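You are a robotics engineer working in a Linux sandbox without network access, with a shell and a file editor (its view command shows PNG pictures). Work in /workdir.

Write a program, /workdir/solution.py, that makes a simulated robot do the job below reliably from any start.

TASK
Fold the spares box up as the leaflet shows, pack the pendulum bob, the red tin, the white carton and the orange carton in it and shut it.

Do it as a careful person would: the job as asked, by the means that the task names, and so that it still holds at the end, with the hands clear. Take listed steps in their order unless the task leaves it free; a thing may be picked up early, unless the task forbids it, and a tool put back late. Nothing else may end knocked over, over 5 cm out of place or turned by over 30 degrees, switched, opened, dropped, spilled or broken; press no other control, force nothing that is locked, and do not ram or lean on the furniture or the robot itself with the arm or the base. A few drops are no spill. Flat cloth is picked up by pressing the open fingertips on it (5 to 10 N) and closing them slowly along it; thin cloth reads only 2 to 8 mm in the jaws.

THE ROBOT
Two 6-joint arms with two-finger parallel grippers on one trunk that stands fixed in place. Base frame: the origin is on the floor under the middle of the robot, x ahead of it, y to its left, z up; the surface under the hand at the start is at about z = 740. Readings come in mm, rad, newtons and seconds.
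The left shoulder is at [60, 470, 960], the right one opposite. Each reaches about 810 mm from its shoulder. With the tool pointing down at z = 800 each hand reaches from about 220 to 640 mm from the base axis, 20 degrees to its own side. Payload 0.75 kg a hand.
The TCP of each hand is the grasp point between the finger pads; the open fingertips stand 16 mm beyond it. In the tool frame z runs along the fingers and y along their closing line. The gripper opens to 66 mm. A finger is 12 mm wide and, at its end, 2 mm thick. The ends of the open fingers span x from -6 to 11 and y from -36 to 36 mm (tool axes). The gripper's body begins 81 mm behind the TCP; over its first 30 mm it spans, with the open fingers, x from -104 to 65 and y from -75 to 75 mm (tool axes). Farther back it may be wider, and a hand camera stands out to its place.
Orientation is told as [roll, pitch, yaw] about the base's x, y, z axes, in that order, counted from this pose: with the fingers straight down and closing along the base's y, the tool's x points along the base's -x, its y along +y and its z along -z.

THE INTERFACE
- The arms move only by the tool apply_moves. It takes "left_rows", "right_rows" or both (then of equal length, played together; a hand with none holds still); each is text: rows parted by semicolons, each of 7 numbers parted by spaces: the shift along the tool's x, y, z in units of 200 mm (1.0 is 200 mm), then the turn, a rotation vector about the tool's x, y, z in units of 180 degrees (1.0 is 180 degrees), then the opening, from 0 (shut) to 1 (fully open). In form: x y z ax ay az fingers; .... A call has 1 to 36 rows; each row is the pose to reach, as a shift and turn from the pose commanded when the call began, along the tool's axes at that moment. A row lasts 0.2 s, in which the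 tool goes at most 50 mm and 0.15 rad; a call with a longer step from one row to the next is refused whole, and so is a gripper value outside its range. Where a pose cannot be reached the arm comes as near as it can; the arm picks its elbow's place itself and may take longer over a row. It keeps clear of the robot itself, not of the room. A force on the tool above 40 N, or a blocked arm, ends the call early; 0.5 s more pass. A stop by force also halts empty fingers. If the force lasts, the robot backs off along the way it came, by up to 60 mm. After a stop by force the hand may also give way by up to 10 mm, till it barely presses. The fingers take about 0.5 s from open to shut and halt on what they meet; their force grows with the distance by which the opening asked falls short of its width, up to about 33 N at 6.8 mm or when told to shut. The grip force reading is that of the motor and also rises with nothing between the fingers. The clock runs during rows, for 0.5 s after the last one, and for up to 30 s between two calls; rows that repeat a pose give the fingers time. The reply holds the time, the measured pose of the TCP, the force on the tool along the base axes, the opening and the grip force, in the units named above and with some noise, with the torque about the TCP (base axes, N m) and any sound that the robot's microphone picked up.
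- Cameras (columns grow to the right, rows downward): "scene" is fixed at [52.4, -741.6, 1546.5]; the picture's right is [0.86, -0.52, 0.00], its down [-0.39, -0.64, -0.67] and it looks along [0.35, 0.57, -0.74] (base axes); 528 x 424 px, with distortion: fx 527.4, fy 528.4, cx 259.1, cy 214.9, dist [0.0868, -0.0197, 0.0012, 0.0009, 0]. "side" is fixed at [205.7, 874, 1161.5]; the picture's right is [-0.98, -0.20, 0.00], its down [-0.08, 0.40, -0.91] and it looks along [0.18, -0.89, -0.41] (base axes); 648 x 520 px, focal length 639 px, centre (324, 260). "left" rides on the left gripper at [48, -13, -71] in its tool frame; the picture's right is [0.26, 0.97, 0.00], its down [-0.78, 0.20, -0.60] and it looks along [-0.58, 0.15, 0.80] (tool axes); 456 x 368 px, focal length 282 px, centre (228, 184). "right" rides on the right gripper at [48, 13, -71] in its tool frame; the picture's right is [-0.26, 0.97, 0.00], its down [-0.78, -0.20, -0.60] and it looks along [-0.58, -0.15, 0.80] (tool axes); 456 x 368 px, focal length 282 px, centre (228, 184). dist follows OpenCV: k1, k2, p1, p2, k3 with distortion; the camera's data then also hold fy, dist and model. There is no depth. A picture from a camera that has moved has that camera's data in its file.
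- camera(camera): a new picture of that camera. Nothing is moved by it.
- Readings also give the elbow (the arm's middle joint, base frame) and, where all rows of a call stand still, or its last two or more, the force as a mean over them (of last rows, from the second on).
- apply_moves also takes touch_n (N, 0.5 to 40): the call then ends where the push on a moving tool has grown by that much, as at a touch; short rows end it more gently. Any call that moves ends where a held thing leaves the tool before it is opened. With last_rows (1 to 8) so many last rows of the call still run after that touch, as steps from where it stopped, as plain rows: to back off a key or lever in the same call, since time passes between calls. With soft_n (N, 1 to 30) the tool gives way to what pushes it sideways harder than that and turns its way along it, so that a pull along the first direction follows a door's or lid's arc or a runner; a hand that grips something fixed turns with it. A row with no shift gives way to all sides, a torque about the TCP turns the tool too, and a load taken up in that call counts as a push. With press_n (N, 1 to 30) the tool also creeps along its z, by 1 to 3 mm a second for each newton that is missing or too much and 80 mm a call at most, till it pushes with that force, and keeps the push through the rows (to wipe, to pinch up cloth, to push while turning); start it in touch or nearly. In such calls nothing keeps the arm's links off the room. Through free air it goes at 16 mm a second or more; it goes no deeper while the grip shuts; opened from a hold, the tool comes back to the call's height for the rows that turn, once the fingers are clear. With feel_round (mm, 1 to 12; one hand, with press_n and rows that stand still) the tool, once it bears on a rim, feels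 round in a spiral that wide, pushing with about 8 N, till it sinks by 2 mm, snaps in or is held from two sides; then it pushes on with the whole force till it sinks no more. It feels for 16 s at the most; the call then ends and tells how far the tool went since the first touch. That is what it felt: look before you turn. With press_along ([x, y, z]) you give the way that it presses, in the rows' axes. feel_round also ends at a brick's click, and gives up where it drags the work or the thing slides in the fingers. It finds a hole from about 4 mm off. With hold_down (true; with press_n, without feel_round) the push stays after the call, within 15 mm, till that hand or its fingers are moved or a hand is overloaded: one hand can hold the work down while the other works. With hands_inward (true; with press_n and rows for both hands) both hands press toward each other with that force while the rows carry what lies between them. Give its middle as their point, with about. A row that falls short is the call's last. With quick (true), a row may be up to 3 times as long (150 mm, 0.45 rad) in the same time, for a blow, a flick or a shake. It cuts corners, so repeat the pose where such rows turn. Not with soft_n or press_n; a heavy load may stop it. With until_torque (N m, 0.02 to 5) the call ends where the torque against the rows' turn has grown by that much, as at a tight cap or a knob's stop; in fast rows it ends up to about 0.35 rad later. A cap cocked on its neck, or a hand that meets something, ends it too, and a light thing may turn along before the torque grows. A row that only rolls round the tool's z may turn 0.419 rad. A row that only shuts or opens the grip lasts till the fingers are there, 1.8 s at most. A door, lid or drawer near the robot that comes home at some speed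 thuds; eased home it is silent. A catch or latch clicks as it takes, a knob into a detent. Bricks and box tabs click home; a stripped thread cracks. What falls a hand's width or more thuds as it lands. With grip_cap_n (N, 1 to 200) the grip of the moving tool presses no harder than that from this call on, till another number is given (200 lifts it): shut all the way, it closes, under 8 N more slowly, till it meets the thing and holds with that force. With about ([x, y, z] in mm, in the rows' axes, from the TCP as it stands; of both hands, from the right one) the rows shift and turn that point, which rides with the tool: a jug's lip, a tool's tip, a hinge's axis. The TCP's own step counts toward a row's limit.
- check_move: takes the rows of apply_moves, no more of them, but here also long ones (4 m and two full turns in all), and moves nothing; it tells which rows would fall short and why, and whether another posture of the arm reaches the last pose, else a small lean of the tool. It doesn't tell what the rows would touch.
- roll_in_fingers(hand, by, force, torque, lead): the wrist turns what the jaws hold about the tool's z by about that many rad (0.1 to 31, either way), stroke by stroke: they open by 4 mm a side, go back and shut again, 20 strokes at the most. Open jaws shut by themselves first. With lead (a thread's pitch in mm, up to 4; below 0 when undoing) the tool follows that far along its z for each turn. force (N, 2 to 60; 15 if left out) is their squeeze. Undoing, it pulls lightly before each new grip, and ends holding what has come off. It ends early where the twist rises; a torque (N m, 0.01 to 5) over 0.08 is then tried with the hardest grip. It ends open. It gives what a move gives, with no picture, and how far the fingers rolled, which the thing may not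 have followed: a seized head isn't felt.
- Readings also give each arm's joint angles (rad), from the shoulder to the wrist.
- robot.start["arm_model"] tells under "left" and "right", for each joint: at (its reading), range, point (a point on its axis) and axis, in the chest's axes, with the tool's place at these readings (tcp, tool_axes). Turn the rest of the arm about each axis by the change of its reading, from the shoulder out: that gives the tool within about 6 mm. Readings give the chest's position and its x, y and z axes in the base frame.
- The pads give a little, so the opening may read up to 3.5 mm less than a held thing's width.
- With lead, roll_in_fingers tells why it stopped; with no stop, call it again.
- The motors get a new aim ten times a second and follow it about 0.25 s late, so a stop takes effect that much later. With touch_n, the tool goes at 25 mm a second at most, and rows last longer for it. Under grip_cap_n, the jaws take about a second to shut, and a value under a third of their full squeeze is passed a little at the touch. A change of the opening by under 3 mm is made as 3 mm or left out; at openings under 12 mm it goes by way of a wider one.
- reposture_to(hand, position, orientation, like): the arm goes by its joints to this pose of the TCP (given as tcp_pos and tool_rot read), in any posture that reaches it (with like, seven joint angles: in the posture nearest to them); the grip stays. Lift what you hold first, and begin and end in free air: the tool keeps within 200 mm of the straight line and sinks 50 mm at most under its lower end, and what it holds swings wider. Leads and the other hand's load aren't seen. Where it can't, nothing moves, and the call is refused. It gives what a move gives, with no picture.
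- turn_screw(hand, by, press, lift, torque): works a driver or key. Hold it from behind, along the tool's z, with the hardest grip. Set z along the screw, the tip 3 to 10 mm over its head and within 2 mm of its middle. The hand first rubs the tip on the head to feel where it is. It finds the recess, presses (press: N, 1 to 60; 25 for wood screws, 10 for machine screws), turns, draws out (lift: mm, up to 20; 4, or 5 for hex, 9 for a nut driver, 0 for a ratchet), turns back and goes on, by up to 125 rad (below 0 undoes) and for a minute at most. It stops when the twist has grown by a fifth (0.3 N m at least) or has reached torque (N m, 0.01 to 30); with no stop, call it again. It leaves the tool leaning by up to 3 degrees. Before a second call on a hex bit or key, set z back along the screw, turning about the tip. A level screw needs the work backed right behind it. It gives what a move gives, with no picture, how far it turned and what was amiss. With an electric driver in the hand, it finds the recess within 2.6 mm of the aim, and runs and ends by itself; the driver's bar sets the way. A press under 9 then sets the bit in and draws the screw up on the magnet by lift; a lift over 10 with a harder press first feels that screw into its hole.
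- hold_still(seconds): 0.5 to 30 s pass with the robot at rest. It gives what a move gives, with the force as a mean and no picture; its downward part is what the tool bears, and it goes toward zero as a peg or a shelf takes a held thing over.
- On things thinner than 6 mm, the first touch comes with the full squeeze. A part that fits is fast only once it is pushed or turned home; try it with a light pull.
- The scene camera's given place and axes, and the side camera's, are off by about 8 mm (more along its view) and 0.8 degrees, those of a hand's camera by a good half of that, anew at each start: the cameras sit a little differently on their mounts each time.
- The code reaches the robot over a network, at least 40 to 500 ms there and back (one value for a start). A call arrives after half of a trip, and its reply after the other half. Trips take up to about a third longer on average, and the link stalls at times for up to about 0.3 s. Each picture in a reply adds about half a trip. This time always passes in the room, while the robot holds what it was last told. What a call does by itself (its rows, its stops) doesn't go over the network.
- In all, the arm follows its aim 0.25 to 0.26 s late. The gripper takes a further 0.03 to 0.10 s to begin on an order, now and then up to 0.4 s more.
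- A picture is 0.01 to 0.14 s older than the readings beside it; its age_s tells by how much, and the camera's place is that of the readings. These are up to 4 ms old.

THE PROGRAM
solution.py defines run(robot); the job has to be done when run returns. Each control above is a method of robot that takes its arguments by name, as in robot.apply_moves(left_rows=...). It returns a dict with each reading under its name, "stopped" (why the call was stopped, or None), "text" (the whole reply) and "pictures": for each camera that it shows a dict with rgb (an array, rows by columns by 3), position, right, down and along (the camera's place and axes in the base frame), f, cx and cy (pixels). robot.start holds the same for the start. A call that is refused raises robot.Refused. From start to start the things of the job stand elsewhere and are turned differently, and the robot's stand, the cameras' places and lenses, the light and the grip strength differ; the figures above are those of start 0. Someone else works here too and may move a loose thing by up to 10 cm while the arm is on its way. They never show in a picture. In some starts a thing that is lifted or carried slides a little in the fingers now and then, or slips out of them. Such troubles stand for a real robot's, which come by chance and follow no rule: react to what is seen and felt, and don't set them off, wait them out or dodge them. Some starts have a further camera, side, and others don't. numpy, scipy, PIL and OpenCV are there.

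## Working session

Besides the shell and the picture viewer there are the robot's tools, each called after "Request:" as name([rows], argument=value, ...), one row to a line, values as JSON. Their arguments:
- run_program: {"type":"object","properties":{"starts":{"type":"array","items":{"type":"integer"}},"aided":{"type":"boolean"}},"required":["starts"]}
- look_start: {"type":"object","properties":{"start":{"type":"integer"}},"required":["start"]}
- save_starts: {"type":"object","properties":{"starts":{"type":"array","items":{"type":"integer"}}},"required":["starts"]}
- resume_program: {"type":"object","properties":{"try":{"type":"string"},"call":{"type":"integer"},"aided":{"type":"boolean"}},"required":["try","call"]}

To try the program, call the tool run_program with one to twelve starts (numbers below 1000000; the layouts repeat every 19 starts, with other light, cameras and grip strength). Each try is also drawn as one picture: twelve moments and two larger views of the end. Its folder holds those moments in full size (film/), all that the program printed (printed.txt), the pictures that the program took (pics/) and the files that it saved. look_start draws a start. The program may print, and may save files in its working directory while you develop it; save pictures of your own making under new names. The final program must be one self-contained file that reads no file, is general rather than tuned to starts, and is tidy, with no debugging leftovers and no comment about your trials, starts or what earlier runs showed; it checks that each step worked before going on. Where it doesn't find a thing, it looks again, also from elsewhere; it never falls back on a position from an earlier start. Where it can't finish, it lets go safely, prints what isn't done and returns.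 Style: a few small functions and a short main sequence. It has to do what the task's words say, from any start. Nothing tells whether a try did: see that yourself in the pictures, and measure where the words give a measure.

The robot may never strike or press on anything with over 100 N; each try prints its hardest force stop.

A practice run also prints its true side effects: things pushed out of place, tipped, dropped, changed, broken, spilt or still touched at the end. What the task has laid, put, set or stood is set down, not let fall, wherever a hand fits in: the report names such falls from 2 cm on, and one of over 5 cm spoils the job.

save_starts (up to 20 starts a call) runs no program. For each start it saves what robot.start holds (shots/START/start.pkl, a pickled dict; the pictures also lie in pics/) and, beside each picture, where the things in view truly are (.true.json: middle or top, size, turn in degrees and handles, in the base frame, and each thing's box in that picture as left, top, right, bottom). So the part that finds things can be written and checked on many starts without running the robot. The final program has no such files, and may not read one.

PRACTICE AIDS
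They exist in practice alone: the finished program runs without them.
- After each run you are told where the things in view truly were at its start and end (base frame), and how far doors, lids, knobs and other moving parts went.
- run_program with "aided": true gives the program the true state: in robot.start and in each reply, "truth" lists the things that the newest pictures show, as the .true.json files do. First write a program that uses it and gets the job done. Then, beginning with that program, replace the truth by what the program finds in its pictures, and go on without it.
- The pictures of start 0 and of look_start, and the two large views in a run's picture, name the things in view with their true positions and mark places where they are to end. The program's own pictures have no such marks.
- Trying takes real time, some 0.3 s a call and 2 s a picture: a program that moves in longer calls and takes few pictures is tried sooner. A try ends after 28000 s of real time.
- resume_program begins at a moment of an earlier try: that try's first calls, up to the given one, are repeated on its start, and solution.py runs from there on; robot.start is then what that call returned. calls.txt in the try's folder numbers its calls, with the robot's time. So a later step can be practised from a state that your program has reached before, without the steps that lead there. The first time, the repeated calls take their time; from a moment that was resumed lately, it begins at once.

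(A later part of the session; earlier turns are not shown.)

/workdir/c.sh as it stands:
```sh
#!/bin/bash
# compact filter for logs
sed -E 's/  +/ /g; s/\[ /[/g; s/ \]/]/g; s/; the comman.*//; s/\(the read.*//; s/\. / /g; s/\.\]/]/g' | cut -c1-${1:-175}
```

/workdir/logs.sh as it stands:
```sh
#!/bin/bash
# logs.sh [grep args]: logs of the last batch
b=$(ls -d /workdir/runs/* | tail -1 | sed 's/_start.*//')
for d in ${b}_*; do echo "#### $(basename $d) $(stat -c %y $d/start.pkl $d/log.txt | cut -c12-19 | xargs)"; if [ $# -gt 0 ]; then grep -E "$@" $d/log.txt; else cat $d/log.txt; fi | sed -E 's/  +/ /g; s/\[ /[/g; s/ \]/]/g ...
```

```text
truly, at the start (base frame, mm): spares box middle [399.0, -339.0, 741.0], turned -151.0 degrees; pendulum bob middle [384.0, 22.0, 749.0], turned 1.0 degrees; spares box inside top [400.0, -340.0, 743.0], turned -151.0 degrees; red tin middle [521.0, 104.0, 749.0], turned -15.0 degrees; white carton middle [464.0, 318.0, 749.0], turned -97.0 degrees; orange carton middle [542.0, -63.0, 750.0], turned -20.0 degrees; spares box wall top middle [332.0, -217.0, 741.0], turned to -0.0 degrees (shut 90.0, open 0.0); spares box front wall middle [345.0, -241.0, 741.0], turned to -0.0 degrees (shut 90.0, open 0.0); spares box inner wall middle [319.0, -193.0, 741.0], turned to 0.0 degrees (shut 90.0, open 0.0); spares box left front ear middle [442.0, -187.0, 741.0], turned to -0.0 degrees (shut 90.0, open 0.0); spares box right front ear middle [247.0, -293.0, 741.0], turned to -0.0 degrees (shut 90.0, open 0.0); spares box left side middle [496.0, -286.0, 741.0], turned to 0.0 degrees (shut 90.0, open 0.0); spares box right side middle [301.0, -392.0, 741.0], turned to 0.0 degrees (shut 90.0, open 0.0); spares box back wall middle [452.0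, -437.0, 741.0], turned to -0.0 degrees (shut 90.0, open 0.0); spares box left back ear middle [549.0, -383.0, 741.0], turned to 0.0 degrees (shut 90.0, open 0.0); spares box right back ear middle [354.0, -489.0, 741.0], turned to 0.0 degrees (shut 90.0, open 0.0)
truly, at the end (base frame, mm): spares box middle [333.0, -207.0, 742.0], turned -165.0 degrees; pendulum bob middle [344.0, 275.0, 749.0], turned 21.0 degrees; spares box inside top [333.0, -209.0, 743.0], turned -165.0 degrees; red tin middle [327.0, 369.0, 749.0], turned 4.0 degrees; white carton middle [464.0, 318.0, 749.0], turned -97.0 degrees; orange carton middle [334.0, 475.0, 750.0], turned 71.0 degrees; spares box back wall middle [362.0, -314.0, 742.0], turned to 0.0 degrees (shut 90.0, open 0.0); spares box right side middle [225.0, -237.0, 742.0], turned to 0.0 degrees (shut 90.0, open 0.0); spares box right back ear middle [255.0, -343.0, 742.0], turned to 0.0 degrees (shut 90.0, open 0.0); spares box left side middle [440.0, -178.0, 742.0], turned to -0.0 degrees (shut 90.0, open 0.0); spares box left back ear middle [469.0, -284.0, 742.0], turned to 0.0 degrees (shut 90.0, open 0.0); spares box front wall middle [303.0, -100.0, 742.0], turned to -0.0 degrees (shut 90.0, open 0.0); spares box lid middle [390.0, -417.0, 742.0], turned to -0.0 degrees (shut 90.0, open 0.0); spares box right front ear middle [196.0, -128.0, 742.0], turned to -0.0 degrees (shut 90.0, open 0.0); spares box right lid wing middle [294.0, -447.0, 742.0], turned to 0.0 degrees (shut 90.0, open 0.0); spares box wall top middle [296.0, -73.0, 741.0], turned to 0.0 degrees (shut 90.0, open 0.0)
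truly, parts that move: spares box wall top turns from 90 (shut) to 0 (open) degrees: -0 at the start, -0 to -0 on the way, 0 at the end; spares box front wall turns from 90 (shut) to 0 (open) degrees: -0 at the start, -0 to -0 on the way, -0 at the end; spares box inner wall turns from 90 (shut) to 0 (open) degrees: 0 at the start, 0 to 0 on the way, 0 at the end; spares box left front ear turns from 90 (shut) to 0 (open) degrees: -0 at the start, -0 to 0.1 on the way, 0.1 at the end; spares box right front ear turns from 90 (shut) to 0 (open) degrees: -0 at the start, -0 to -0 on the way, -0 at the end; spares box left side turns from 90 (shut) to 0 (open) degrees: 0 at the start, 0 to 0 on the way, -0 at the end; spares box right side turns from 90 (shut) to 0 (open) degrees: 0 at the start, 0 to 0 on the way, 0 at the end; spares box back wall turns from 90 (shut) to 0 (open) degrees: -0 at the start, -0 to 0.1 on the way, 0 at the end

start 47: the program ran to its end; ended at 749 s after 325 calls; force stops 0; side effects: none; picture: runs/098_start47/film.png
truly, at the start (base frame, mm): spares box middle [470.0, -302.0, 741.0], turned 166.0 degrees; pendulum bob middle [610.0, -37.0, 749.0], turned 49.0 degrees; spares box inside top [470.0, -304.0, 743.0], turned 166.0 degrees; red tin middle [394.0, -55.0, 749.0], turned -34.0 degrees; white carton middle [310.0, 267.0, 749.0], turned 104.0 degrees; orange carton middle [503.0, 55.0, 750.0], turned 85.0 degrees; spares box right side middle [362.0, -276.0, 741.0], turned to 0.0 degrees (shut 90.0, open 0.0); spares box right front ear middle [389.0, -167.0, 741.0], turned to -0.0 degrees (shut 90.0, open 0.0); spares box right back ear middle [336.0, -384.0, 741.0], turned to 0.0 degrees (shut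 90.0, open 0.0); spares box front wall middle [496.0, -194.0, 741.0], turned to -0.0 degrees (shut 90.0, open 0.0); spares box wall top middle [503.0, -167.0, 741.0], turned to -0.0 degrees (shut 90.0, open 0.0); spares box back wall middle [444.0, -411.0, 741.0], turned to -0.0 degrees (shut 90.0, open 0.0); spares box inner wall middle [509.0, -140.0, 741.0], turned to 0.0 degrees (shut 90.0, open 0.0); spares box left side middle [578.0, -329.0, 741.0], turned to 0.0 degrees (shut 90.0, open 0.0); spares box left front ear middle [604.0, -219.0, 741.0], turned to -0.0 degrees (shut 90.0, open 0.0); spares box right lid wing middle [320.0, -493.0, 741.0], turned to 0.0 degrees (shut 90.0, open 0.0)
truly, at the end (base frame, mm): spares box middle [390.0, -168.0, 741.0], turned 167.0 degrees; pendulum bob middle [312.0, 466.0, 749.0], turned 126.0 degrees; spares box inside top [389.0, -170.0, 743.0], turned 167.0 degrees; red tin middle [395.0, 266.0, 749.0], turned -8.0 degrees; white carton middle [310.0, 267.0, 749.0], turned 104.0 degrees; orange carton middle [338.0, 372.0, 750.0], turned 108.0 degrees; spares box back wall middle [364.0, -277.0, 742.0], turned to 0.0 degrees (shut 90.0, open 0.0); spares box left back ear middle [452.0, -297.0, 766.0], turned to -0.7 degrees (shut 90.0, open 0.0); spares box right back ear middle [256.0, -251.0, 742.0], turned to 0.7 degrees (shut 90.0, open 0.0); spares box left side middle [477.0, -189.0, 766.0], turned to 82.1 degrees (shut 90.0, open 0.0); spares box lid middle [340.0, -380.0, 742.0], turned to -0.0 degrees (shut 90.0, open 0.0); spares box right side middle [282.0, -143.0, 742.0], turned to 0.2 degrees (shut 90.0, open 0.0); spares box right lid wing middle [241.0, -360.0, 742.0], turned to -0.0 degrees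 (shut 90.0, open 0.0); spares box left lid wing middle [438.0, -406.0, 742.0], turned to 0.0 degrees (shut 90.0, open 0.0); pendulum spider middle [502.0, 230.0, 765.0], turned -92.0 degrees; spares box front wall middle [415.0, -60.0, 742.0], turned to 0.1 degrees (shut 90.0, open 0.0)
truly, parts that move: spares box right side turns from 90 (shut) to 0 (open) degrees: 0 at the start, 0 to 0.2 on the way, 0.2 at the end; spares box right front ear turns from 90 (shut) to 0 (open) degrees: -0 at the start, -0 to 0.1 on the way, 0.1 at the end; spares box right back ear turns from 90 (shut) to 0 (open) degrees: 0 at the start, 0 to 0.8 on the way, 0.7 at the end; spares box front wall turns from 90 (shut) to 0 (open) degrees: -0 at the start, -0 to 0.1 on the way, 0.1 at the end; spares box wall top turns from 90 (shut) to 0 (open) degrees: -0 at the start, -0 to -0 on the way, 0 at the end; spares box back wall turns from 90 (shut) to 0 (open) degrees: -0 at the start, -0 to 0.3 on the way, 0 at the end; spares box inner wall turns from 90 (shut) to 0 (open) degrees: 0 at the start, 0 to 0 on the way, 0 at the end; spares box left side turns from 90 (shut) to 0 (open) degrees: 0 at the start, 0 to 138.2 on the way, 82.1 at the end

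start 48: the program ran to its end; ended at 340 s after 150 calls; force stops 0; side effects: none; picture: runs/098_start48/film.png
truly, at the start (base frame, mm): spares box middle [401.0, -394.0, 741.0], turned 145.0 degrees; pendulum bob middle [571.0, -166.0, 749.0], turned 122.0 degrees; spares box inside top [400.0, -395.0, 743.0], turned 145.0 degrees; red tin middle [492.0, -25.0, 749.0], turned 122.0 degrees; white carton middle [353.0, 233.0, 749.0], turned 93.0 degrees; orange carton middle [323.0, 72.0, 750.0], turned -86.0 degrees; spares box right side middle [311.0, -330.0, 741.0], turned to 0.0 degrees (shut 90.0, open 0.0); spares box front wall middle [466.0, -303.0, 741.0], turned to -0.0 degrees (shut 90.0, open 0.0); spares box left side middle [492.0, -458.0, 741.0], turned to 0.0 degrees (shut 90.0, open 0.0); spares box back wall middle [337.0, -485.0, 741.0], turned to -0.0 degrees (shut 90.0, open 0.0); spares box wall top middle [482.0, -280.0, 741.0], turned to -0.0 degrees (shut 90.0, open 0.0); spares box right front ear middle [376.0, -238.0, 741.0], turned to -0.0 degrees (shut 90.0, open 0.0); spares box right back ear middle [247.0, -420.0, 741.0], turned to 0.0 degrees (shut 90.0, open 0.0); spares box left front ear middle [557.0, -366.0, 741.0], turned to -0.0 degrees (shut 90.0, open 0.0); spares box inner wall middle [498.0, -258.0, 741.0], turned to -0.0 degrees (shut 90.0, open 0.0); spares box left back ear middle [428.0, -548.0, 741.0], turned to 0.0 degrees (shut 90.0, open 0.0)
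truly, at the end (base frame, mm): spares box middle [401.0, -394.0, 741.0], turned 145.0 degrees; pendulum bob middle [571.0, -166.0, 749.0], turned 122.0 degrees; spares box inside top [400.0, -395.0, 743.0], turned 145.0 degrees; red tin middle [406.0, 314.0, 749.0], turned 171.0 degrees; white carton middle [327.0, 275.0, 749.0], turned 96.0 degrees; orange carton middle [322.0, 385.0, 750.0], turned -24.0 degrees; spares box inner wall middle [498.0, -258.0, 741.0], turned to -0.0 degrees (shut 90.0, open 0.0); spares box wall top middle [482.0, -280.0, 741.0], turned to -0.0 degrees (shut 90.0, open 0.0); spares box front wall middle [466.0, -303.0, 741.0], turned to -0.0 degrees (shut 90.0, open 0.0); spares box right front ear middle [376.0, -238.0, 741.0], turned to -0.0 degrees (shut 90.0, open 0.0); spares box left front ear middle [557.0, -366.0, 741.0], turned to -0.0 degrees (shut 90.0, open 0.0); hour two tile middle [510.0, 420.0, 745.0], turned -95.0 degrees; spares box right side middle [311.0, -330.0, 741.0], turned to 0.0 degrees (shut 90.0, open 0.0); hour one tile middle [510.0, 505.0, 745.0], turned -71.0 degrees; pendulum spider middle [452.0, 180.0, 765.0], turned -92.0 degrees; spares box left side middle [492.0, -458.0, 741.0], turned to 0.0 degrees (shut 90.0, open 0.0)
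truly, parts that move: spares box right side turns from 90 (shut) to 0 (open) degrees: 0 at the start, 0 to 0 on the way, 0 at the end; spares box front wall turns from 90 (shut) to 0 (open) degrees: -0 at the start, -0 to -0 on the way, -0 at the end; spares box left side turns from 90 (shut) to 0 (open) degrees: 0 at the start, 0 to 0 on the way, 0 at the end; spares box back wall turns from 90 (shut) to 0 (open) degrees: -0 at the start, -0 to -0 on the way, -0 at the end; spares box wall top turns from 90 (shut) to 0 (open) degrees: -0 at the start, -0 to -0 on the way, -0 at the end; spares box right front ear turns from 90 (shut) to 0 (open) degrees: -0 at the start, -0 to -0 on the way, -0 at the end; spares box right back ear turns from 90 (shut) to 0 (open) degrees: 0 at the start, 0 to 0 on the way, 0 at the end; spares box left front ear turns from 90 (shut) to 0 (open) degrees: -0 at the start, -0 to -0 on the way, -0 at the end

start 50: the program ran to its end; ended at 1837 s after 809 calls; force stops 0; side effects: none; picture: runs/098_start50/film.png
truly, at the start (base frame, mm): spares box middle [488.0, -257.0, 741.0], turned 170.0 degrees; pendulum bob middle [566.0, 93.0, 749.0], turned -121.0 degrees; spares box inside top [487.0, -259.0, 743.0], turned 170.0 degrees; red tin middle [328.0, 61.0, 749.0], turned 9.0 degrees; white carton middle [455.0, 196.0, 749.0], turned 66.0 degrees; orange carton middle [589.0, -19.0, 750.0], turned 165.0 degrees; spares box right side middle [378.0, -238.0, 741.0], turned to 0.0 degrees (shut 90.0, open 0.0); spares box right back ear middle [359.0, -347.0, 741.0], turned to 0.0 degrees (shut 90.0, open 0.0); spares box right front ear middle [398.0, -128.0, 741.0], turned to -0.0 degrees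 (shut 90.0, open 0.0); spares box back wall middle [469.0, -367.0, 741.0], turned to -0.0 degrees (shut 90.0, open 0.0); spares box front wall middle [507.0, -148.0, 741.0], turned to -0.0 degrees (shut 90.0, open 0.0); spares box wall top middle [512.0, -120.0, 741.0], turned to -0.0 degrees (shut 90.0, open 0.0); spares box inner wall middle [516.0, -93.0, 741.0], turned to 0.0 degrees (shut 90.0, open 0.0); spares box left side middle [597.0, -276.0, 741.0], turned to 0.0 degrees (shut 90.0, open 0.0); spares box right lid wing middle [350.0, -457.0, 741.0], turned to 0.0 degrees (shut 90.0, open 0.0); spares box lid middle [450.0, -471.0, 741.0], turned to 0.0 degrees (shut 90.0, open 0.0)
truly, at the end (base frame, mm): spares box middle [366.0, 43.0, 741.0], turned -179.0 degrees; pendulum bob middle [333.0, 77.0, 752.0], turned -173.0 degrees; spares box inside top [366.0, 42.0, 743.0], turned -179.0 degrees; red tin middle [399.0, 79.0, 752.0], turned 36.0 degrees; white carton middle [410.0, 10.0, 752.0], turned 91.0 degrees; orange carton middle [337.0, -4.0, 753.0], turned 91.0 degrees; yellow carton middle [360.0, -685.0, 750.0], turned -10.0 degrees; pendulum spider middle [502.0, 280.0, 765.0], turned -92.0 degrees; spares box wall top middle [364.0, 127.0, 791.0], turned to 84.3 degrees (shut 90.0, open 0.0); spares box front wall middle [364.0, 130.0, 766.0], turned to 89.4 degrees (shut 90.0, open 0.0); spares box right front ear middle [307.0, 126.0, 766.0], turned to 89.6 degrees (shut 90.0, open 0.0); green carton middle [500.0, -690.0, 749.0], turned 7.0 degrees; spares box inner wall middle [364.0, 123.0, 767.0], turned to 94.8 degrees (shut 90.0, open 0.0); spares box lid flap middle [364.0, 119.0, 764.0], turned to 87.1 degrees (shut 90.0, open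 0.0); spares box left front ear middle [422.0, 128.0, 766.0], turned to 89.6 degrees (shut 90.0, open 0.0); hour two tile middle [560.0, 520.0, 745.0], turned -95.0 degrees
truly, parts that move: spares box right side turns from 90 (shut) to 0 (open) degrees: 0 at the start, 0 to 140 on the way, 89.5 at the end; spares box right back ear turns from 90 (shut) to 0 (open) degrees: 0 at the start, -11.3 to 152.5 on the way, 89.5 at the end; spares box right front ear turns from 90 (shut) to 0 (open) degrees: -0 at the start, -11.3 to 153.4 on the way, 89.6 at the end; spares box back wall turns from 90 (shut) to 0 (open) degrees: -0 at the start, -0.3 to 90.5 on the way, 89.3 at the end; spares box front wall turns from 90 (shut) to 0 (open) degrees: -0 at the start, -0.3 to 90.7 on the way, 89.4 at the end; spares box wall top turns from 90 (shut) to 0 (open) degrees: -0 at the start, -0 to 109.1 on the way, 84.3 at the end; spares box inner wall turns from 90 (shut) to 0 (open) degrees: 0 at the start, 0 to 107.9 on the way, 94.8 at the end; spares box left side turns from 90 (shut) to 0 (open) degrees: 0 at the start, 0 to 138.9 on the way, 89.5 at the end

start 51: the program ran to its end; ended at 2075 s after 850 calls; force stops 1, the hardest at 40 N; side effects: none; picture: runs/098_start51/film.png
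truly, at the start (base frame, mm): spares box middle [408.0, -295.0, 741.0], turned 168.0 degrees; pendulum bob middle [353.0, 120.0, 749.0], turned 5.0 degrees; spares box inside top [408.0, -296.0, 743.0], turned 168.0 degrees; red tin middle [379.0, 40.0, 749.0], turned 81.0 degrees; white carton middle [325.0, 394.0, 749.0], turned 11.0 degrees; orange carton middle [609.0, 70.0, 750.0], turned 153.0 degrees; spares box right front ear middle [323.0, -162.0, 741.0], turned to -0.0 degrees (shut 90.0, open 0.0); spares box right side middle [300.0, -272.0, 741.0], turned to 0.0 degrees (shut 90.0, open 0.0); spares box front wall middle [431.0, -186.0, 741.0], turned to -0.0 degrees (shut 90.0, open 0.0); spares box wall top middle [437.0, -159.0, 741.0], turned to -0.0 degrees (shut 90.0, open 0.0); spares box inner wall middle [443.0, -132.0, 741.0], turned to 0.0 degrees (shut 90.0, open 0.0); spares box right back ear middle [277.0, -380.0, 741.0], turned to 0.0 degrees (shut 90.0, open 0.0); spares box back wall middle [385.0, -404.0, 741.0], turned to -0.0 degrees (shut 90.0, open 0.0); spares box left front ear middle [540.0, -208.0, 741.0], turned to -0.0 degrees (shut 90.0, open 0.0); spares box left side middle [517.0, -318.0, 741.0], turned to 0.0 degrees (shut 90.0, open 0.0); spares box left back ear middle [494.0, -426.0, 741.0], turned to 0.0 degrees (shut 90.0, open 0.0)
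truly, at the end (base frame, mm): spares box middle [376.0, 54.0, 741.0], turned -177.0 degrees; pendulum bob middle [341.0, 91.0, 752.0], turned 0.0 degrees; spares box inside top [376.0, 53.0, 743.0], turned -177.0 degrees; red tin middle [406.0, 108.0, 752.0], turned 105.0 degrees; white carton middle [427.0, 46.0, 752.0], turned -85.0 degrees; orange carton middle [345.0, 16.0, 753.0], turned 91.0 degrees; yellow carton middle [310.0, -685.0, 750.0], turned -10.0 degrees; pendulum spider middle [452.0, 280.0, 765.0], turned -92.0 degrees; green carton middle [450.0, -690.0, 749.0], turned 7.0 degrees; hour two tile middle [510.0, 520.0, 745.0], turned -95.0 degrees; spares box wall top middle [372.0, 138.0, 791.0], turned to 84.2 degrees (shut 90.0, open 0.0); spares box front wall middle [372.0, 141.0, 766.0], turned to 89.4 degrees (shut 90.0, open 0.0); spares box right front ear middle [314.0, 135.0, 767.0], turned to 89.6 degrees (shut 90.0, open 0.0); spares box inner wall middle [372.0, 134.0, 767.0], turned to 94.9 degrees (shut 90.0, open 0.0); spares box left front ear middle [430.0, 140.0, 767.0], turned to 89.6 degrees (shut 90.0, open 0.0); hour one tile middle [510.0, 605.0, 745.0], turned -71.0 degrees
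truly, parts that move: spares box right front ear turns from 90 (shut) to 0 (open) degrees: -0 at the start, -5.9 to 149.8 on the way, 89.6 at the end; spares box right side turns from 90 (shut) to 0 (open) degrees: 0 at the start, 0 to 137.4 on the way, 88.9 at the end; spares box front wall turns from 90 (shut) to 0 (open) degrees: -0 at the start, -0.6 to 90.6 on the way, 89.4 at the end; spares box wall top turns from 90 (shut) to 0 (open) degrees: -0 at the start, -1 to 106.4 on the way, 84.2 at the end; spares box inner wall turns from 90 (shut) to 0 (open) degrees: 0 at the start, 0 to 107.8 on the way, 94.9 at the end; spares box right back ear turns from 90 (shut) to 0 (open) degrees: 0 at the start, -5.8 to 147.6 on the way, 86.1 at the end; spares box back wall turns from 90 (shut) to 0 (open) degrees: -0 at the start, -0.2 to 90.6 on the way, 49.5 at the end; spares box left front ear turns from 90 (shut) to 0 (open) degrees: -0 at the start, -10.8 to 160 on the way, 89.6 at the end

start 52: the program ran to its end; ended at 1302 s after 586 calls; force stops 0; side effects: none; picture: runs/098_start52/film.png
truly, at the start (base frame, mm): spares box middle [365.0, -130.0, 741.0], turned 171.0 degrees; pendulum bob middle [343.0, 99.0, 749.0], turned -134.0 degrees; spares box inside top [365.0, -131.0, 743.0], turned 171.0 degrees; red tin middle [439.0, 160.0, 749.0], turned 12.0 degrees; white carton middle [322.0, 244.0, 749.0], turned 73.0 degrees; orange carton middle [583.0, -30.0, 750.0], turned -1.0 degrees; spares box right side middle [255.0, -112.0, 741.0], turned to 0.0 degrees (shut 90.0, open 0.0); spares box front wall middle [382.0, -20.0, 741.0], turned to -0.0 degrees (shut 90.0, open 0.0); spares box back wall middle [348.0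, -240.0, 741.0], turned to -0.0 degrees (shut 90.0, open 0.0); spares box right front ear middle [273.0, -1.0, 741.0], turned to -0.0 degrees (shut 90.0, open 0.0); spares box wall top middle [387.0, 8.0, 741.0], turned to -0.0 degrees (shut 90.0, open 0.0); spares box left side middle [475.0, -147.0, 741.0], turned to 0.0 degrees (shut 90.0, open 0.0); spares box right back ear middle [238.0, -222.0, 741.0], turned to 0.0 degrees (shut 90.0, open 0.0); spares box inner wall middle [391.0, 35.0, 741.0], turned to 0.0 degrees (shut 90.0, open 0.0); spares box left front ear middle [492.0, -36.0, 741.0], turned to -0.0 degrees (shut 90.0, open 0.0); spares box left back ear middle [458.0, -256.0, 741.0], turned to 0.0 degrees (shut 90.0, open 0.0)
truly, at the end (base frame, mm): spares box middle [367.0, -101.0, 741.0], turned 179.0 degrees; pendulum bob middle [316.0, 348.0, 749.0], turned -106.0 degrees; spares box inside top [367.0, -103.0, 743.0], turned 179.0 degrees; red tin middle [310.0, 448.0, 749.0], turned 47.0 degrees; white carton middle [322.0, 244.0, 749.0], turned 73.0 degrees; orange carton middle [412.0, 435.0, 750.0], turned 69.0 degrees; spares box lid flap middle [364.0, -401.0, 827.0], turned to 0.0 degrees (shut 90.0, open 0.0); spares box lid middle [365.0, -310.0, 783.0], turned to 17.4 degrees (shut 90.0, open 0.0); spares box right lid wing middle [264.0, -311.0, 785.0], turned to 0.7 degrees (shut 90.0, open 0.0); spares box right back ear middle [306.0, -190.0, 767.0], turned to 76.5 degrees (shut 90.0, open 0.0); spares box left lid wing middle [466.0, -314.0, 785.0], turned to 0.5 degrees (shut 90.0, open 0.0); pendulum spider middle [452.0, 330.0, 765.0], turned -92.0 degrees; spares box back wall middle [366.0, -212.0, 745.0], turned to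 8.0 degrees (shut 90.0, open 0.0); spares box left back ear middle [426.0, -190.0, 767.0], turned to 78.2 degrees (shut 90.0, open 0.0); spares box right side middle [280.0, -100.0, 766.0], turned to 88.4 degrees (shut 90.0, open 0.0); spares box left side middle [454.0, -102.0, 766.0], turned to 88.5 degrees (shut 90.0, open 0.0)
truly, parts that move: spares box right side turns from 90 (shut) to 0 (open) degrees: 0 at the start, 0 to 135.9 on the way, 88.4 at the end; spares box front wall turns from 90 (shut) to 0 (open) degrees: -0 at the start, -0.2 to 90.9 on the way, 89.8 at the end; spares box back wall turns from 90 (shut) to 0 (open) degrees: -0 at the start, -0.3 to 22.7 on the way, 8 at the end; spares box right front ear turns from 90 (shut) to 0 (open) degrees: -0 at the start, -2.9 to 151.3 on the way, 89.6 at the end; spares box wall top turns from 90 (shut) to 0 (open) degrees: -0 at the start, -0 to 106.8 on the way, 73.3 at the end; spares box left side turns from 90 (shut) to 0 (open) degrees: 0 at the start, 0 to 139.4 on the way, 88.5 at the end; spares box right back ear turns from 90 (shut) to 0 (open) degrees: 0 at the start, -2.9 to 150.2 on the way, 76.5 at the end; spares box inner wall turns from 90 (shut) to 0 (open) degrees: 0 at the start, -0.2 to 107.4 on the way, 105.6 at the end

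start 53: the program ran to its end; ended at 2024 s after 940 calls; force stops 0; side effects: none; picture: runs/098_start53/film.png
truly, at the start (base frame, mm): spares box middle [400.0, -251.0, 741.0], turned 154.0 degrees; pendulum bob middle [328.0, 55.0, 749.0], turned 37.0 degrees; spares box inside top [399.0, -252.0, 743.0], turned 154.0 degrees; red tin middle [497.0, 5.0, 749.0], turned 179.0 degrees; white carton middle [328.0, 278.0, 749.0], turned 124.0 degrees; orange carton middle [600.0, 106.0, 750.0], turned 144.0 degrees; spares box right front ear middle [348.0, -101.0, 741.0], turned to -0.0 degrees (shut 90.0, open 0.0); spares box right side middle [300.0, -203.0, 741.0], turned to 0.0 degrees (shut 90.0, open 0.0); spares box front wall middle [448.0, -150.0, 741.0], turned to -0.0 degrees (shut 90.0, open 0.0); spares box wall top middle [460.0, -125.0, 741.0], turned to -0.0 degrees (shut 90.0, open 0.0); spares box inner wall middle [472.0, -100.0, 741.0], turned to 0.0 degrees (shut 90.0, open 0.0); pendulum spider middle [452.0, 280.0, 765.0], turned -92.0 degrees; spares box right back ear middle [252.0, -303.0, 741.0], turned to 0.0 degrees (shut 90.0, open 0.0); spares box back wall middle [352.0, -351.0, 741.0], turned to -0.0 degrees (shut 90.0, open 0.0); spares box left front ear middle [548.0, -197.0, 741.0], turned to -0.0 degrees (shut 90.0, open 0.0); spares box left side middle [500.0, -299.0, 741.0], turned to 0.0 degrees (shut 90.0, open 0.0)
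truly, at the end (base frame, mm): spares box middle [381.0, 55.0, 741.0], turned -179.0 degrees; pendulum bob middle [347.0, 97.0, 752.0], turned 4.0 degrees; spares box inside top [381.0, 53.0, 743.0], turned -179.0 degrees; red tin middle [415.0, 99.0, 752.0], turned 171.0 degrees; white carton middle [423.0, 25.0, 752.0], turned 92.0 degrees; orange carton middle [352.0, 10.0, 753.0], turned 92.0 degrees; spares box lid flap middle [382.0, 4.0, 933.0], turned to 84.3 degrees (shut 90.0, open 0.0); spares box lid middle [383.0, -39.0, 858.0], turned to 54.4 degrees (shut 90.0, open 0.0); spares box right lid wing middle [300.0, -22.0, 856.0], turned to 87.8 degrees (shut 90.0, open 0.0); spares box left lid wing middle [465.0, -18.0, 856.0], turned to 87.7 degrees (shut 90.0, open 0.0); spares box right back ear middle [323.0, -31.0, 766.0], turned to 86.7 degrees (shut 90.0, open 0.0); spares box back wall middle [383.0, -47.0, 761.0], turned to 52.0 degrees (shut 90.0, open 0.0); spares box left back ear middle [442.0, -29.0, 766.0], turned to 86.7 degrees (shut 90.0, open 0.0); spares box right side middle [294.0, 53.0, 766.0], turned to 89.4 degrees (shut 90.0, open 0.0); pendulum spider middle [452.0, 280.0, 765.0], turned -92.0 degrees; spares box left side middle [468.0, 56.0, 766.0], turned to 89.4 degrees (shut 90.0, open 0.0)
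truly, parts that move: spares box right front ear turns from 90 (shut) to 0 (open) degrees: -0 at the start, -9.8 to 150.7 on the way, 89.6 at the end; spares box right side turns from 90 (shut) to 0 (open) degrees: 0 at the start, 0 to 139.3 on the way, 89.4 at the end; spares box front wall turns from 90 (shut) to 0 (open) degrees: -0 at the start, -1 to 90.6 on the way, 89.4 at the end; spares box wall top turns from 90 (shut) to 0 (open) degrees: -0 at the start, -0.5 to 105 on the way, 91.8 at the end; spares box inner wall turns from 90 (shut) to 0 (open) degrees: 0 at the start, 0 to 108.1 on the way, 87.4 at the end; spares box right back ear turns from 90 (shut) to 0 (open) degrees: 0 at the start, -9.8 to 154.4 on the way, 86.7 at the end; spares box back wall turns from 90 (shut) to 0 (open) degrees: -0 at the start, -0.2 to 90.6 on the way, 52 at the end; spares box left front ear turns from 90 (shut) to 0 (open) degrees: -0 at the start, -10.8 to 156.3 on the way, 89.6 at the end

start 55: the program ran to its end; ended at 210 s after 108 calls; force stops 0; side effects: none; picture: runs/098_start55/film.png
truly, at the start (base frame, mm): spares box middle [430.0, -334.0, 741.0], turned 155.0 degrees; pendulum bob middle [635.0, -130.0, 749.0], turned 53.0 degrees; spares box inside top [429.0, -335.0, 743.0], turned 155.0 degrees; red tin middle [258.0, -2.0, 749.0], turned -86.0 degrees; white carton middle [299.0, 211.0, 749.0], turned 12.0 degrees; orange carton middle [521.0, 52.0, 750.0], turned 124.0 degrees; spares box right side middle [329.0, -288.0, 741.0], turned to 0.0 degrees (shut 90.0, open 0.0); spares box back wall middle [383.0, -435.0, 741.0], turned to -0.0 degrees (shut 90.0, open 0.0); spares box front wall middle [476.0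, -233.0, 741.0], turned to -0.0 degrees (shut 90.0, open 0.0); spares box left side middle [531.0, -380.0, 741.0], turned to 0.0 degrees (shut 90.0, open 0.0); spares box wall top middle [488.0, -207.0, 741.0], turned to -0.0 degrees (shut 90.0, open 0.0); spares box right back ear middle [283.0, -388.0, 741.0], turned to 0.0 degrees (shut 90.0, open 0.0); spares box right front ear middle [376.0, -185.0, 741.0], turned to -0.0 degrees (shut 90.0, open 0.0); spares box left back ear middle [484.0, -481.0, 741.0], turned to 0.0 degrees (shut 90.0, open 0.0); spares box left front ear middle [577.0, -278.0, 741.0], turned to -0.0 degrees (shut 90.0, open 0.0); spares box inner wall middle [499.0, -183.0, 741.0], turned to 0.0 degrees (shut 90.0, open 0.0)
truly, at the end (base frame, mm): spares box middle [430.0, -334.0, 741.0], turned 155.0 degrees; pendulum bob middle [635.0, -130.0, 749.0], turned 53.0 degrees; spares box inside top [429.0, -335.0, 743.0], turned 155.0 degrees; red tin middle [258.0, -2.0, 749.0], turned -86.0 degrees; white carton middle [299.0, 211.0, 749.0], turned 12.0 degrees; orange carton middle [521.0, 52.0, 750.0], turned 124.0 degrees; spares box right front ear middle [376.0, -185.0, 741.0], turned to -0.0 degrees (shut 90.0, open 0.0); spares box lid middle [339.0, -531.0, 741.0], turned to 0.0 degrees (shut 90.0, open 0.0); spares box lid flap middle [297.0, -624.0, 741.0], turned to 0.0 degrees (shut 90.0, open 0.0); spares box right lid wing middle [246.0, -492.0, 741.0], turned to 0.0 degrees (shut 90.0, open 0.0); spares box inner wall middle [499.0, -183.0, 741.0], turned to 0.0 degrees (shut 90.0, open 0.0); spares box wall top middle [488.0, -207.0, 741.0], turned to -0.0 degrees (shut 90.0, open 0.0); spares box front wall middle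 [476.0, -233.0, 741.0], turned to -0.0 degrees (shut 90.0, open 0.0); spares box left lid wing middle [429.0, -576.0, 741.0], turned to 0.0 degrees (shut 90.0, open 0.0); spares box right side middle [329.0, -288.0, 741.0], turned to 0.0 degrees (shut 90.0, open 0.0); spares box back wall middle [383.0, -435.0, 741.0], turned to -0.0 degrees (shut 90.0, open 0.0)
truly, parts that move: spares box right side turns from 90 (shut) to 0 (open) degrees: 0 at the start, 0 to 0 on the way, 0 at the end; spares box back wall turns from 90 (shut) to 0 (open) degrees: -0 at the start, -0 to -0 on the way, -0 at the end; spares box front wall turns from 90 (shut) to 0 (open) degrees: -0 at the start, -0 to -0 on the way, -0 at the end; spares box left side turns from 90 (shut) to 0 (open) degrees: 0 at the start, 0 to 0 on the way, 0 at the end; spares box wall top turns from 90 (shut) to 0 (open) degrees: -0 at the start, -0 to -0 on the way, -0 at the end; spares box right back ear turns from 90 (shut) to 0 (open) degrees: 0 at the start, 0 to 0 on the way, 0 at the end; spares box right front ear turns from 90 (shut) to 0 (open) degrees: -0 at the start, -0 to -0 on the way, -0 at the end; spares box left back ear turns from 90 (shut) to 0 (open) degrees: 0 at the start, 0 to 0 on the way, 0 at the end

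start 56: the program ran to its end; ended at 1968 s after 830 calls; force stops 0; side effects: none; picture: runs/098_start56/film.png
truly, at the start (base frame, mm): spares box middle [360.0, -235.0, 741.0], turned 157.0 degrees; pendulum bob middle [233.0, 64.0, 749.0], turned 21.0 degrees; spares box inside top [359.0, -237.0, 743.0], turned 157.0 degrees; red tin middle [616.0, 45.0, 749.0], turned -175.0 degrees; white carton middle [247.0, 325.0, 749.0], turned 75.0 degrees; orange carton middle [515.0, 66.0, 750.0], turned -93.0 degrees; spares box front wall middle [404.0, -133.0, 741.0], turned to -0.0 degrees (shut 90.0, open 0.0); spares box wall top middle [415.0, -107.0, 741.0], turned to -0.0 degrees (shut 90.0, open 0.0); pendulum spider middle [402.0, 330.0, 765.0], turned -92.0 degrees; spares box right side middle [258.0, -191.0, 741.0], turned to 0.0 degrees (shut 90.0, open 0.0); spares box inner wall middle [426.0, -82.0, 741.0], turned to 0.0 degrees (shut 90.0, open 0.0); spares box left side middle [462.0, -279.0, 741.0], turned to 0.0 degrees (shut 90.0, open 0.0); spares box right front ear middle [302.0, -88.0, 741.0], turned to -0.0 degrees (shut 90.0, open 0.0); spares box left front ear middle [506.0, -176.0, 741.0], turned to -0.0 degrees (shut 90.0, open 0.0); spares box back wall middle [316.0, -337.0, 741.0], turned to -0.0 degrees (shut 90.0, open 0.0); spares box leaflet middle [632.0, -272.0, 873.0], turned -93.0 degrees
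truly, at the end (base frame, mm): spares box middle [373.0, 53.0, 741.0], turned -178.0 degrees; pendulum bob middle [338.0, 84.0, 752.0], turned 1.0 degrees; spares box inside top [373.0, 51.0, 743.0], turned -178.0 degrees; red tin middle [406.0, 95.0, 752.0], turned 160.0 degrees; white carton middle [415.0, 31.0, 752.0], turned 91.0 degrees; orange carton middle [339.0, 7.0, 753.0], turned -90.0 degrees; pendulum spider middle [402.0, 330.0, 765.0], turned -92.0 degrees; yellow carton middle [260.0, -635.0, 750.0], turned -10.0 degrees; green carton middle [400.0, -640.0, 749.0], turned 7.0 degrees; hour two tile middle [460.0, 570.0, 745.0], turned -95.0 degrees; spares box wall top middle [370.0, 136.0, 791.0], turned to 90.2 degrees (shut 90.0, open 0.0); gilt bezel ring middle [570.0, 395.0, 748.0], turned -90.0 degrees; spares box front wall middle [370.0, 139.0, 766.0], turned to 89.4 degrees (shut 90.0, open 0.0); spares box right front ear middle [312.0, 134.0, 766.0], turned to 89.6 degrees (shut 90.0, open 0.0); spares box inner wall middle [370.0, 132.0, 766.0], turned to 89.0 degrees (shut 90.0, open 0.0); spares box lid flap middle [370.0, 128.0, 767.0], turned to 85.9 degrees (shut 90.0, open 0.0)
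truly, parts that move: spares box front wall turns from 90 (shut) to 0 (open) degrees: -0 at the start, -0.6 to 90.8 on the way, 89.4 at the end; spares box wall top turns from 90 (shut) to 0 (open) degrees: -0 at the start, -0.1 to 107.4 on the way, 90.2 at the end; spares box right side turns from 90 (shut) to 0 (open) degrees: 0 at the start, 0 to 137.2 on the way, 89.6 at the end; spares box inner wall turns from 90 (shut) to 0 (open) degrees: 0 at the start, 0 to 109.3 on the way, 89 at the end; spares box left side turns from 90 (shut) to 0 (open) degrees: 0 at the start, 0 to 139.6 on the way, 89.6 at the end; spares box right front ear turns from 90 (shut) to 0 (open) degrees: -0 at the start, -5.5 to 150.1 on the way, 89.6 at the end; spares box left front ear turns from 90 (shut) to 0 (open) degrees: -0 at the start, -10.6 to 156.6 on the way, 89.6 at the end; spares box back wall turns from 90 (shut) to 0 (open) degrees: -0 at the start, -0.3 to 87.5 on the way, 87.5 at the end
```

```bash
cd /workdir; ./logs.sh 'STUCK|DONE|Error|force on' | ./c.sh 130 | paste -sd' ' | sed 's/####/\n/g' | cut -c1-260; for s in 48 55; do echo "## $s"; tail -n 7 runs/098_start$s/log.txt | ./c.sh 120; done; echo "## 46"; sed -n '/clear_table done/,$p' runs/098_start46/log.txt | ./c.sh 150; echo "## 47"; sed -n '/clear_table done/,$p' runs/098_start47/log.txt | ./c.sh 130
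```

```text
 098_start42 04:49:48 05:15:07 !! 570 STOP row 24 (right hand): the force on the tool passed its limit (array([364., -182., 952]), array([-6., -4., 3]), [2.061,  ALL DONE 
 098_start44 04:49:15 05:05:35 STUCK in fold_tabs 621 the front wall could not be gripped 
 098_start45 04:49:46 05:12:16 ALL DONE 
 098_start46 04:49:29 04:58:48 STUCK in fold_sides 343 the box could not be slid into reach 
 098_start47 04:49:30 04:59:25 STUCK in fold_sides 325 the box could not be slid into reach 
 098_start48 04:49:15 04:54:34 STUCK in clear_table 150 the pendulum bob is out of reach 
 098_start50 04:49:30 05:11:31 ALL DONE 
 098_start51 04:49:15 05:13:15 !! 620 STOP row 2 (right hand): the force on the tool passed its limit (array([363., -175., 938]), array([1., -0., 11]), [2.016, 1 ALL DONE 
 098_start52 04:49:30 05:05:13 STUCK in raise_lid 586 the lid could not be raised 
 098_start53 04:49:48 05:14:10 STUCK in shut 940 the lid is not shut 
 098_start55 04:49:48 04:53:15 STUCK in find_blank 108 the flat blank is not to be found 
 098_start56 04:49:15 05:13:00 ALL DONE
## 48
107 aside red tin left [493 -29] -> [330 150] lean 30 w52 cost 30
126 find orange carton [325 381] 0.70 [-2.3 -4.6] dyaw 0
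131 find red tin [331 146] 0.85 [-0.5 -3.6] dyaw 34
131 aside red tin left [331 146] -> [410 310] lean 0 w52 cost 0
150 find red tin [413 304] 0.67 [2.2 -10] dyaw 9
150 find orange carton [324 381] 0.71 [-3.3 -4.6] dyaw 0
STUCK in clear_table 150 the pendulum bob is out of reach
## 55
40 matched [0, 6, 18, 12, 0, 0, 0, 0]
74 matched [0, 6, 19, 11, 12, 0, 0, 0]
108 matched [0, 6, 16, 10, 0, 0, 0, 0]
STUCK in find_blank 108 the flat blank is not to be found
## 46
== clear_table done at call 285, 625 s, real 474 s cpu 64
290 see [0.2 1.1 0.1] n342 m0.0% box 399 -339 29 |
299 see [34.5 25.5 -15.7] n25 m11.2% box 335 -224 18 |
299 see LOST [-1 -0.2 0.3] n220 m0.2% box 335 -224 18 |
309 see [35.2 26.4 -16] n23 m11.3% box 329 -213 18 |
309 see LOST [-1.6 -0.5 0.7] n226 m0.1% box 329 -213 18 |
317 see [36 26.3 -16.2] n27 m11.1% box 328 -213 18 |
317 see LOST [-0.6 -0.1 0.3] n231 m0.1% box 328 -213 18 |
325 see [35.2 25.5 -15.6] n28 m10.6% box 327 -212 17 |
325 see LOST [-0.6 -0.8 0.6] n226 m0.1% box 327 -212 17 |
335 see [33.5 25.2 -15.2] n30 m10.5% box 333 -208 16 |
335 see LOST [-1.4 -1.2 0.9] n229 m0.1% box 333 -208 16 |
343 see [34.3 25.2 -14.9] n24 m10.2% box 333 -207 15 |
343 see LOST [-0.5 0 0.7] n223 m0.2% box 333 -207 15 |
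STUCK in fold_sides 343 the box could not be slid into reach
## 47
== clear_table done at call 150, 367 s, real 325 s cpu 50
154 see [0 -0.2 0] n378 m0.2% box 470 -302 -14 |
163 see [0.7 1.1 -0.1] n291 m0.1% box 383 -178 -6 |
172 see [-0.3 2.4 -0.5] n267 m0.1% box 371 -172 -5 |
206 cal 14 1.3 G [-3.7 1.1 0] -0.1
212 see [-0.2 -0.2 0.1] n263 m0.0% box 371 -172 -5 |
228 see [0.2 -0.4 0.4] n244 m0.1% box 366 -170 -8 | LS=5
247 see [-0 -0.5 0.1] n240 m0.0% box 363 -167 -10 | LS=15(-3)
265 see [0.2 -0.6 0.4] n244 m0.0% box 360 -166 -12 | LS=18
277 see [0.6 0.4 0.6] n252 m0.0% box 355 -165 -15 | LS=82
285 see [1 0.7 0.2] n286 m0.0% box 377 -167 -15 | LS=82
293 see [0.5 -0.9 -0.1] n263 m0.1% box 383 -170 -14 | LS=82
301 see [0.7 0.5 -0.1] n297 m0.0% box 389 -169 -13 | LS=82
309 see [0.9 -0 -0.2] n301 m0.0% box 389 -169 -13 | LS=82
317 see [0.4 0.5 0] n303 m0.0% box 389 -169 -13 | LS=82
325 see [0.4 -0.1 -0.2] n304 m0.0% box 390 -168 -13 | LS=82
STUCK in fold_sides 325 the box could not be slid into reach
```

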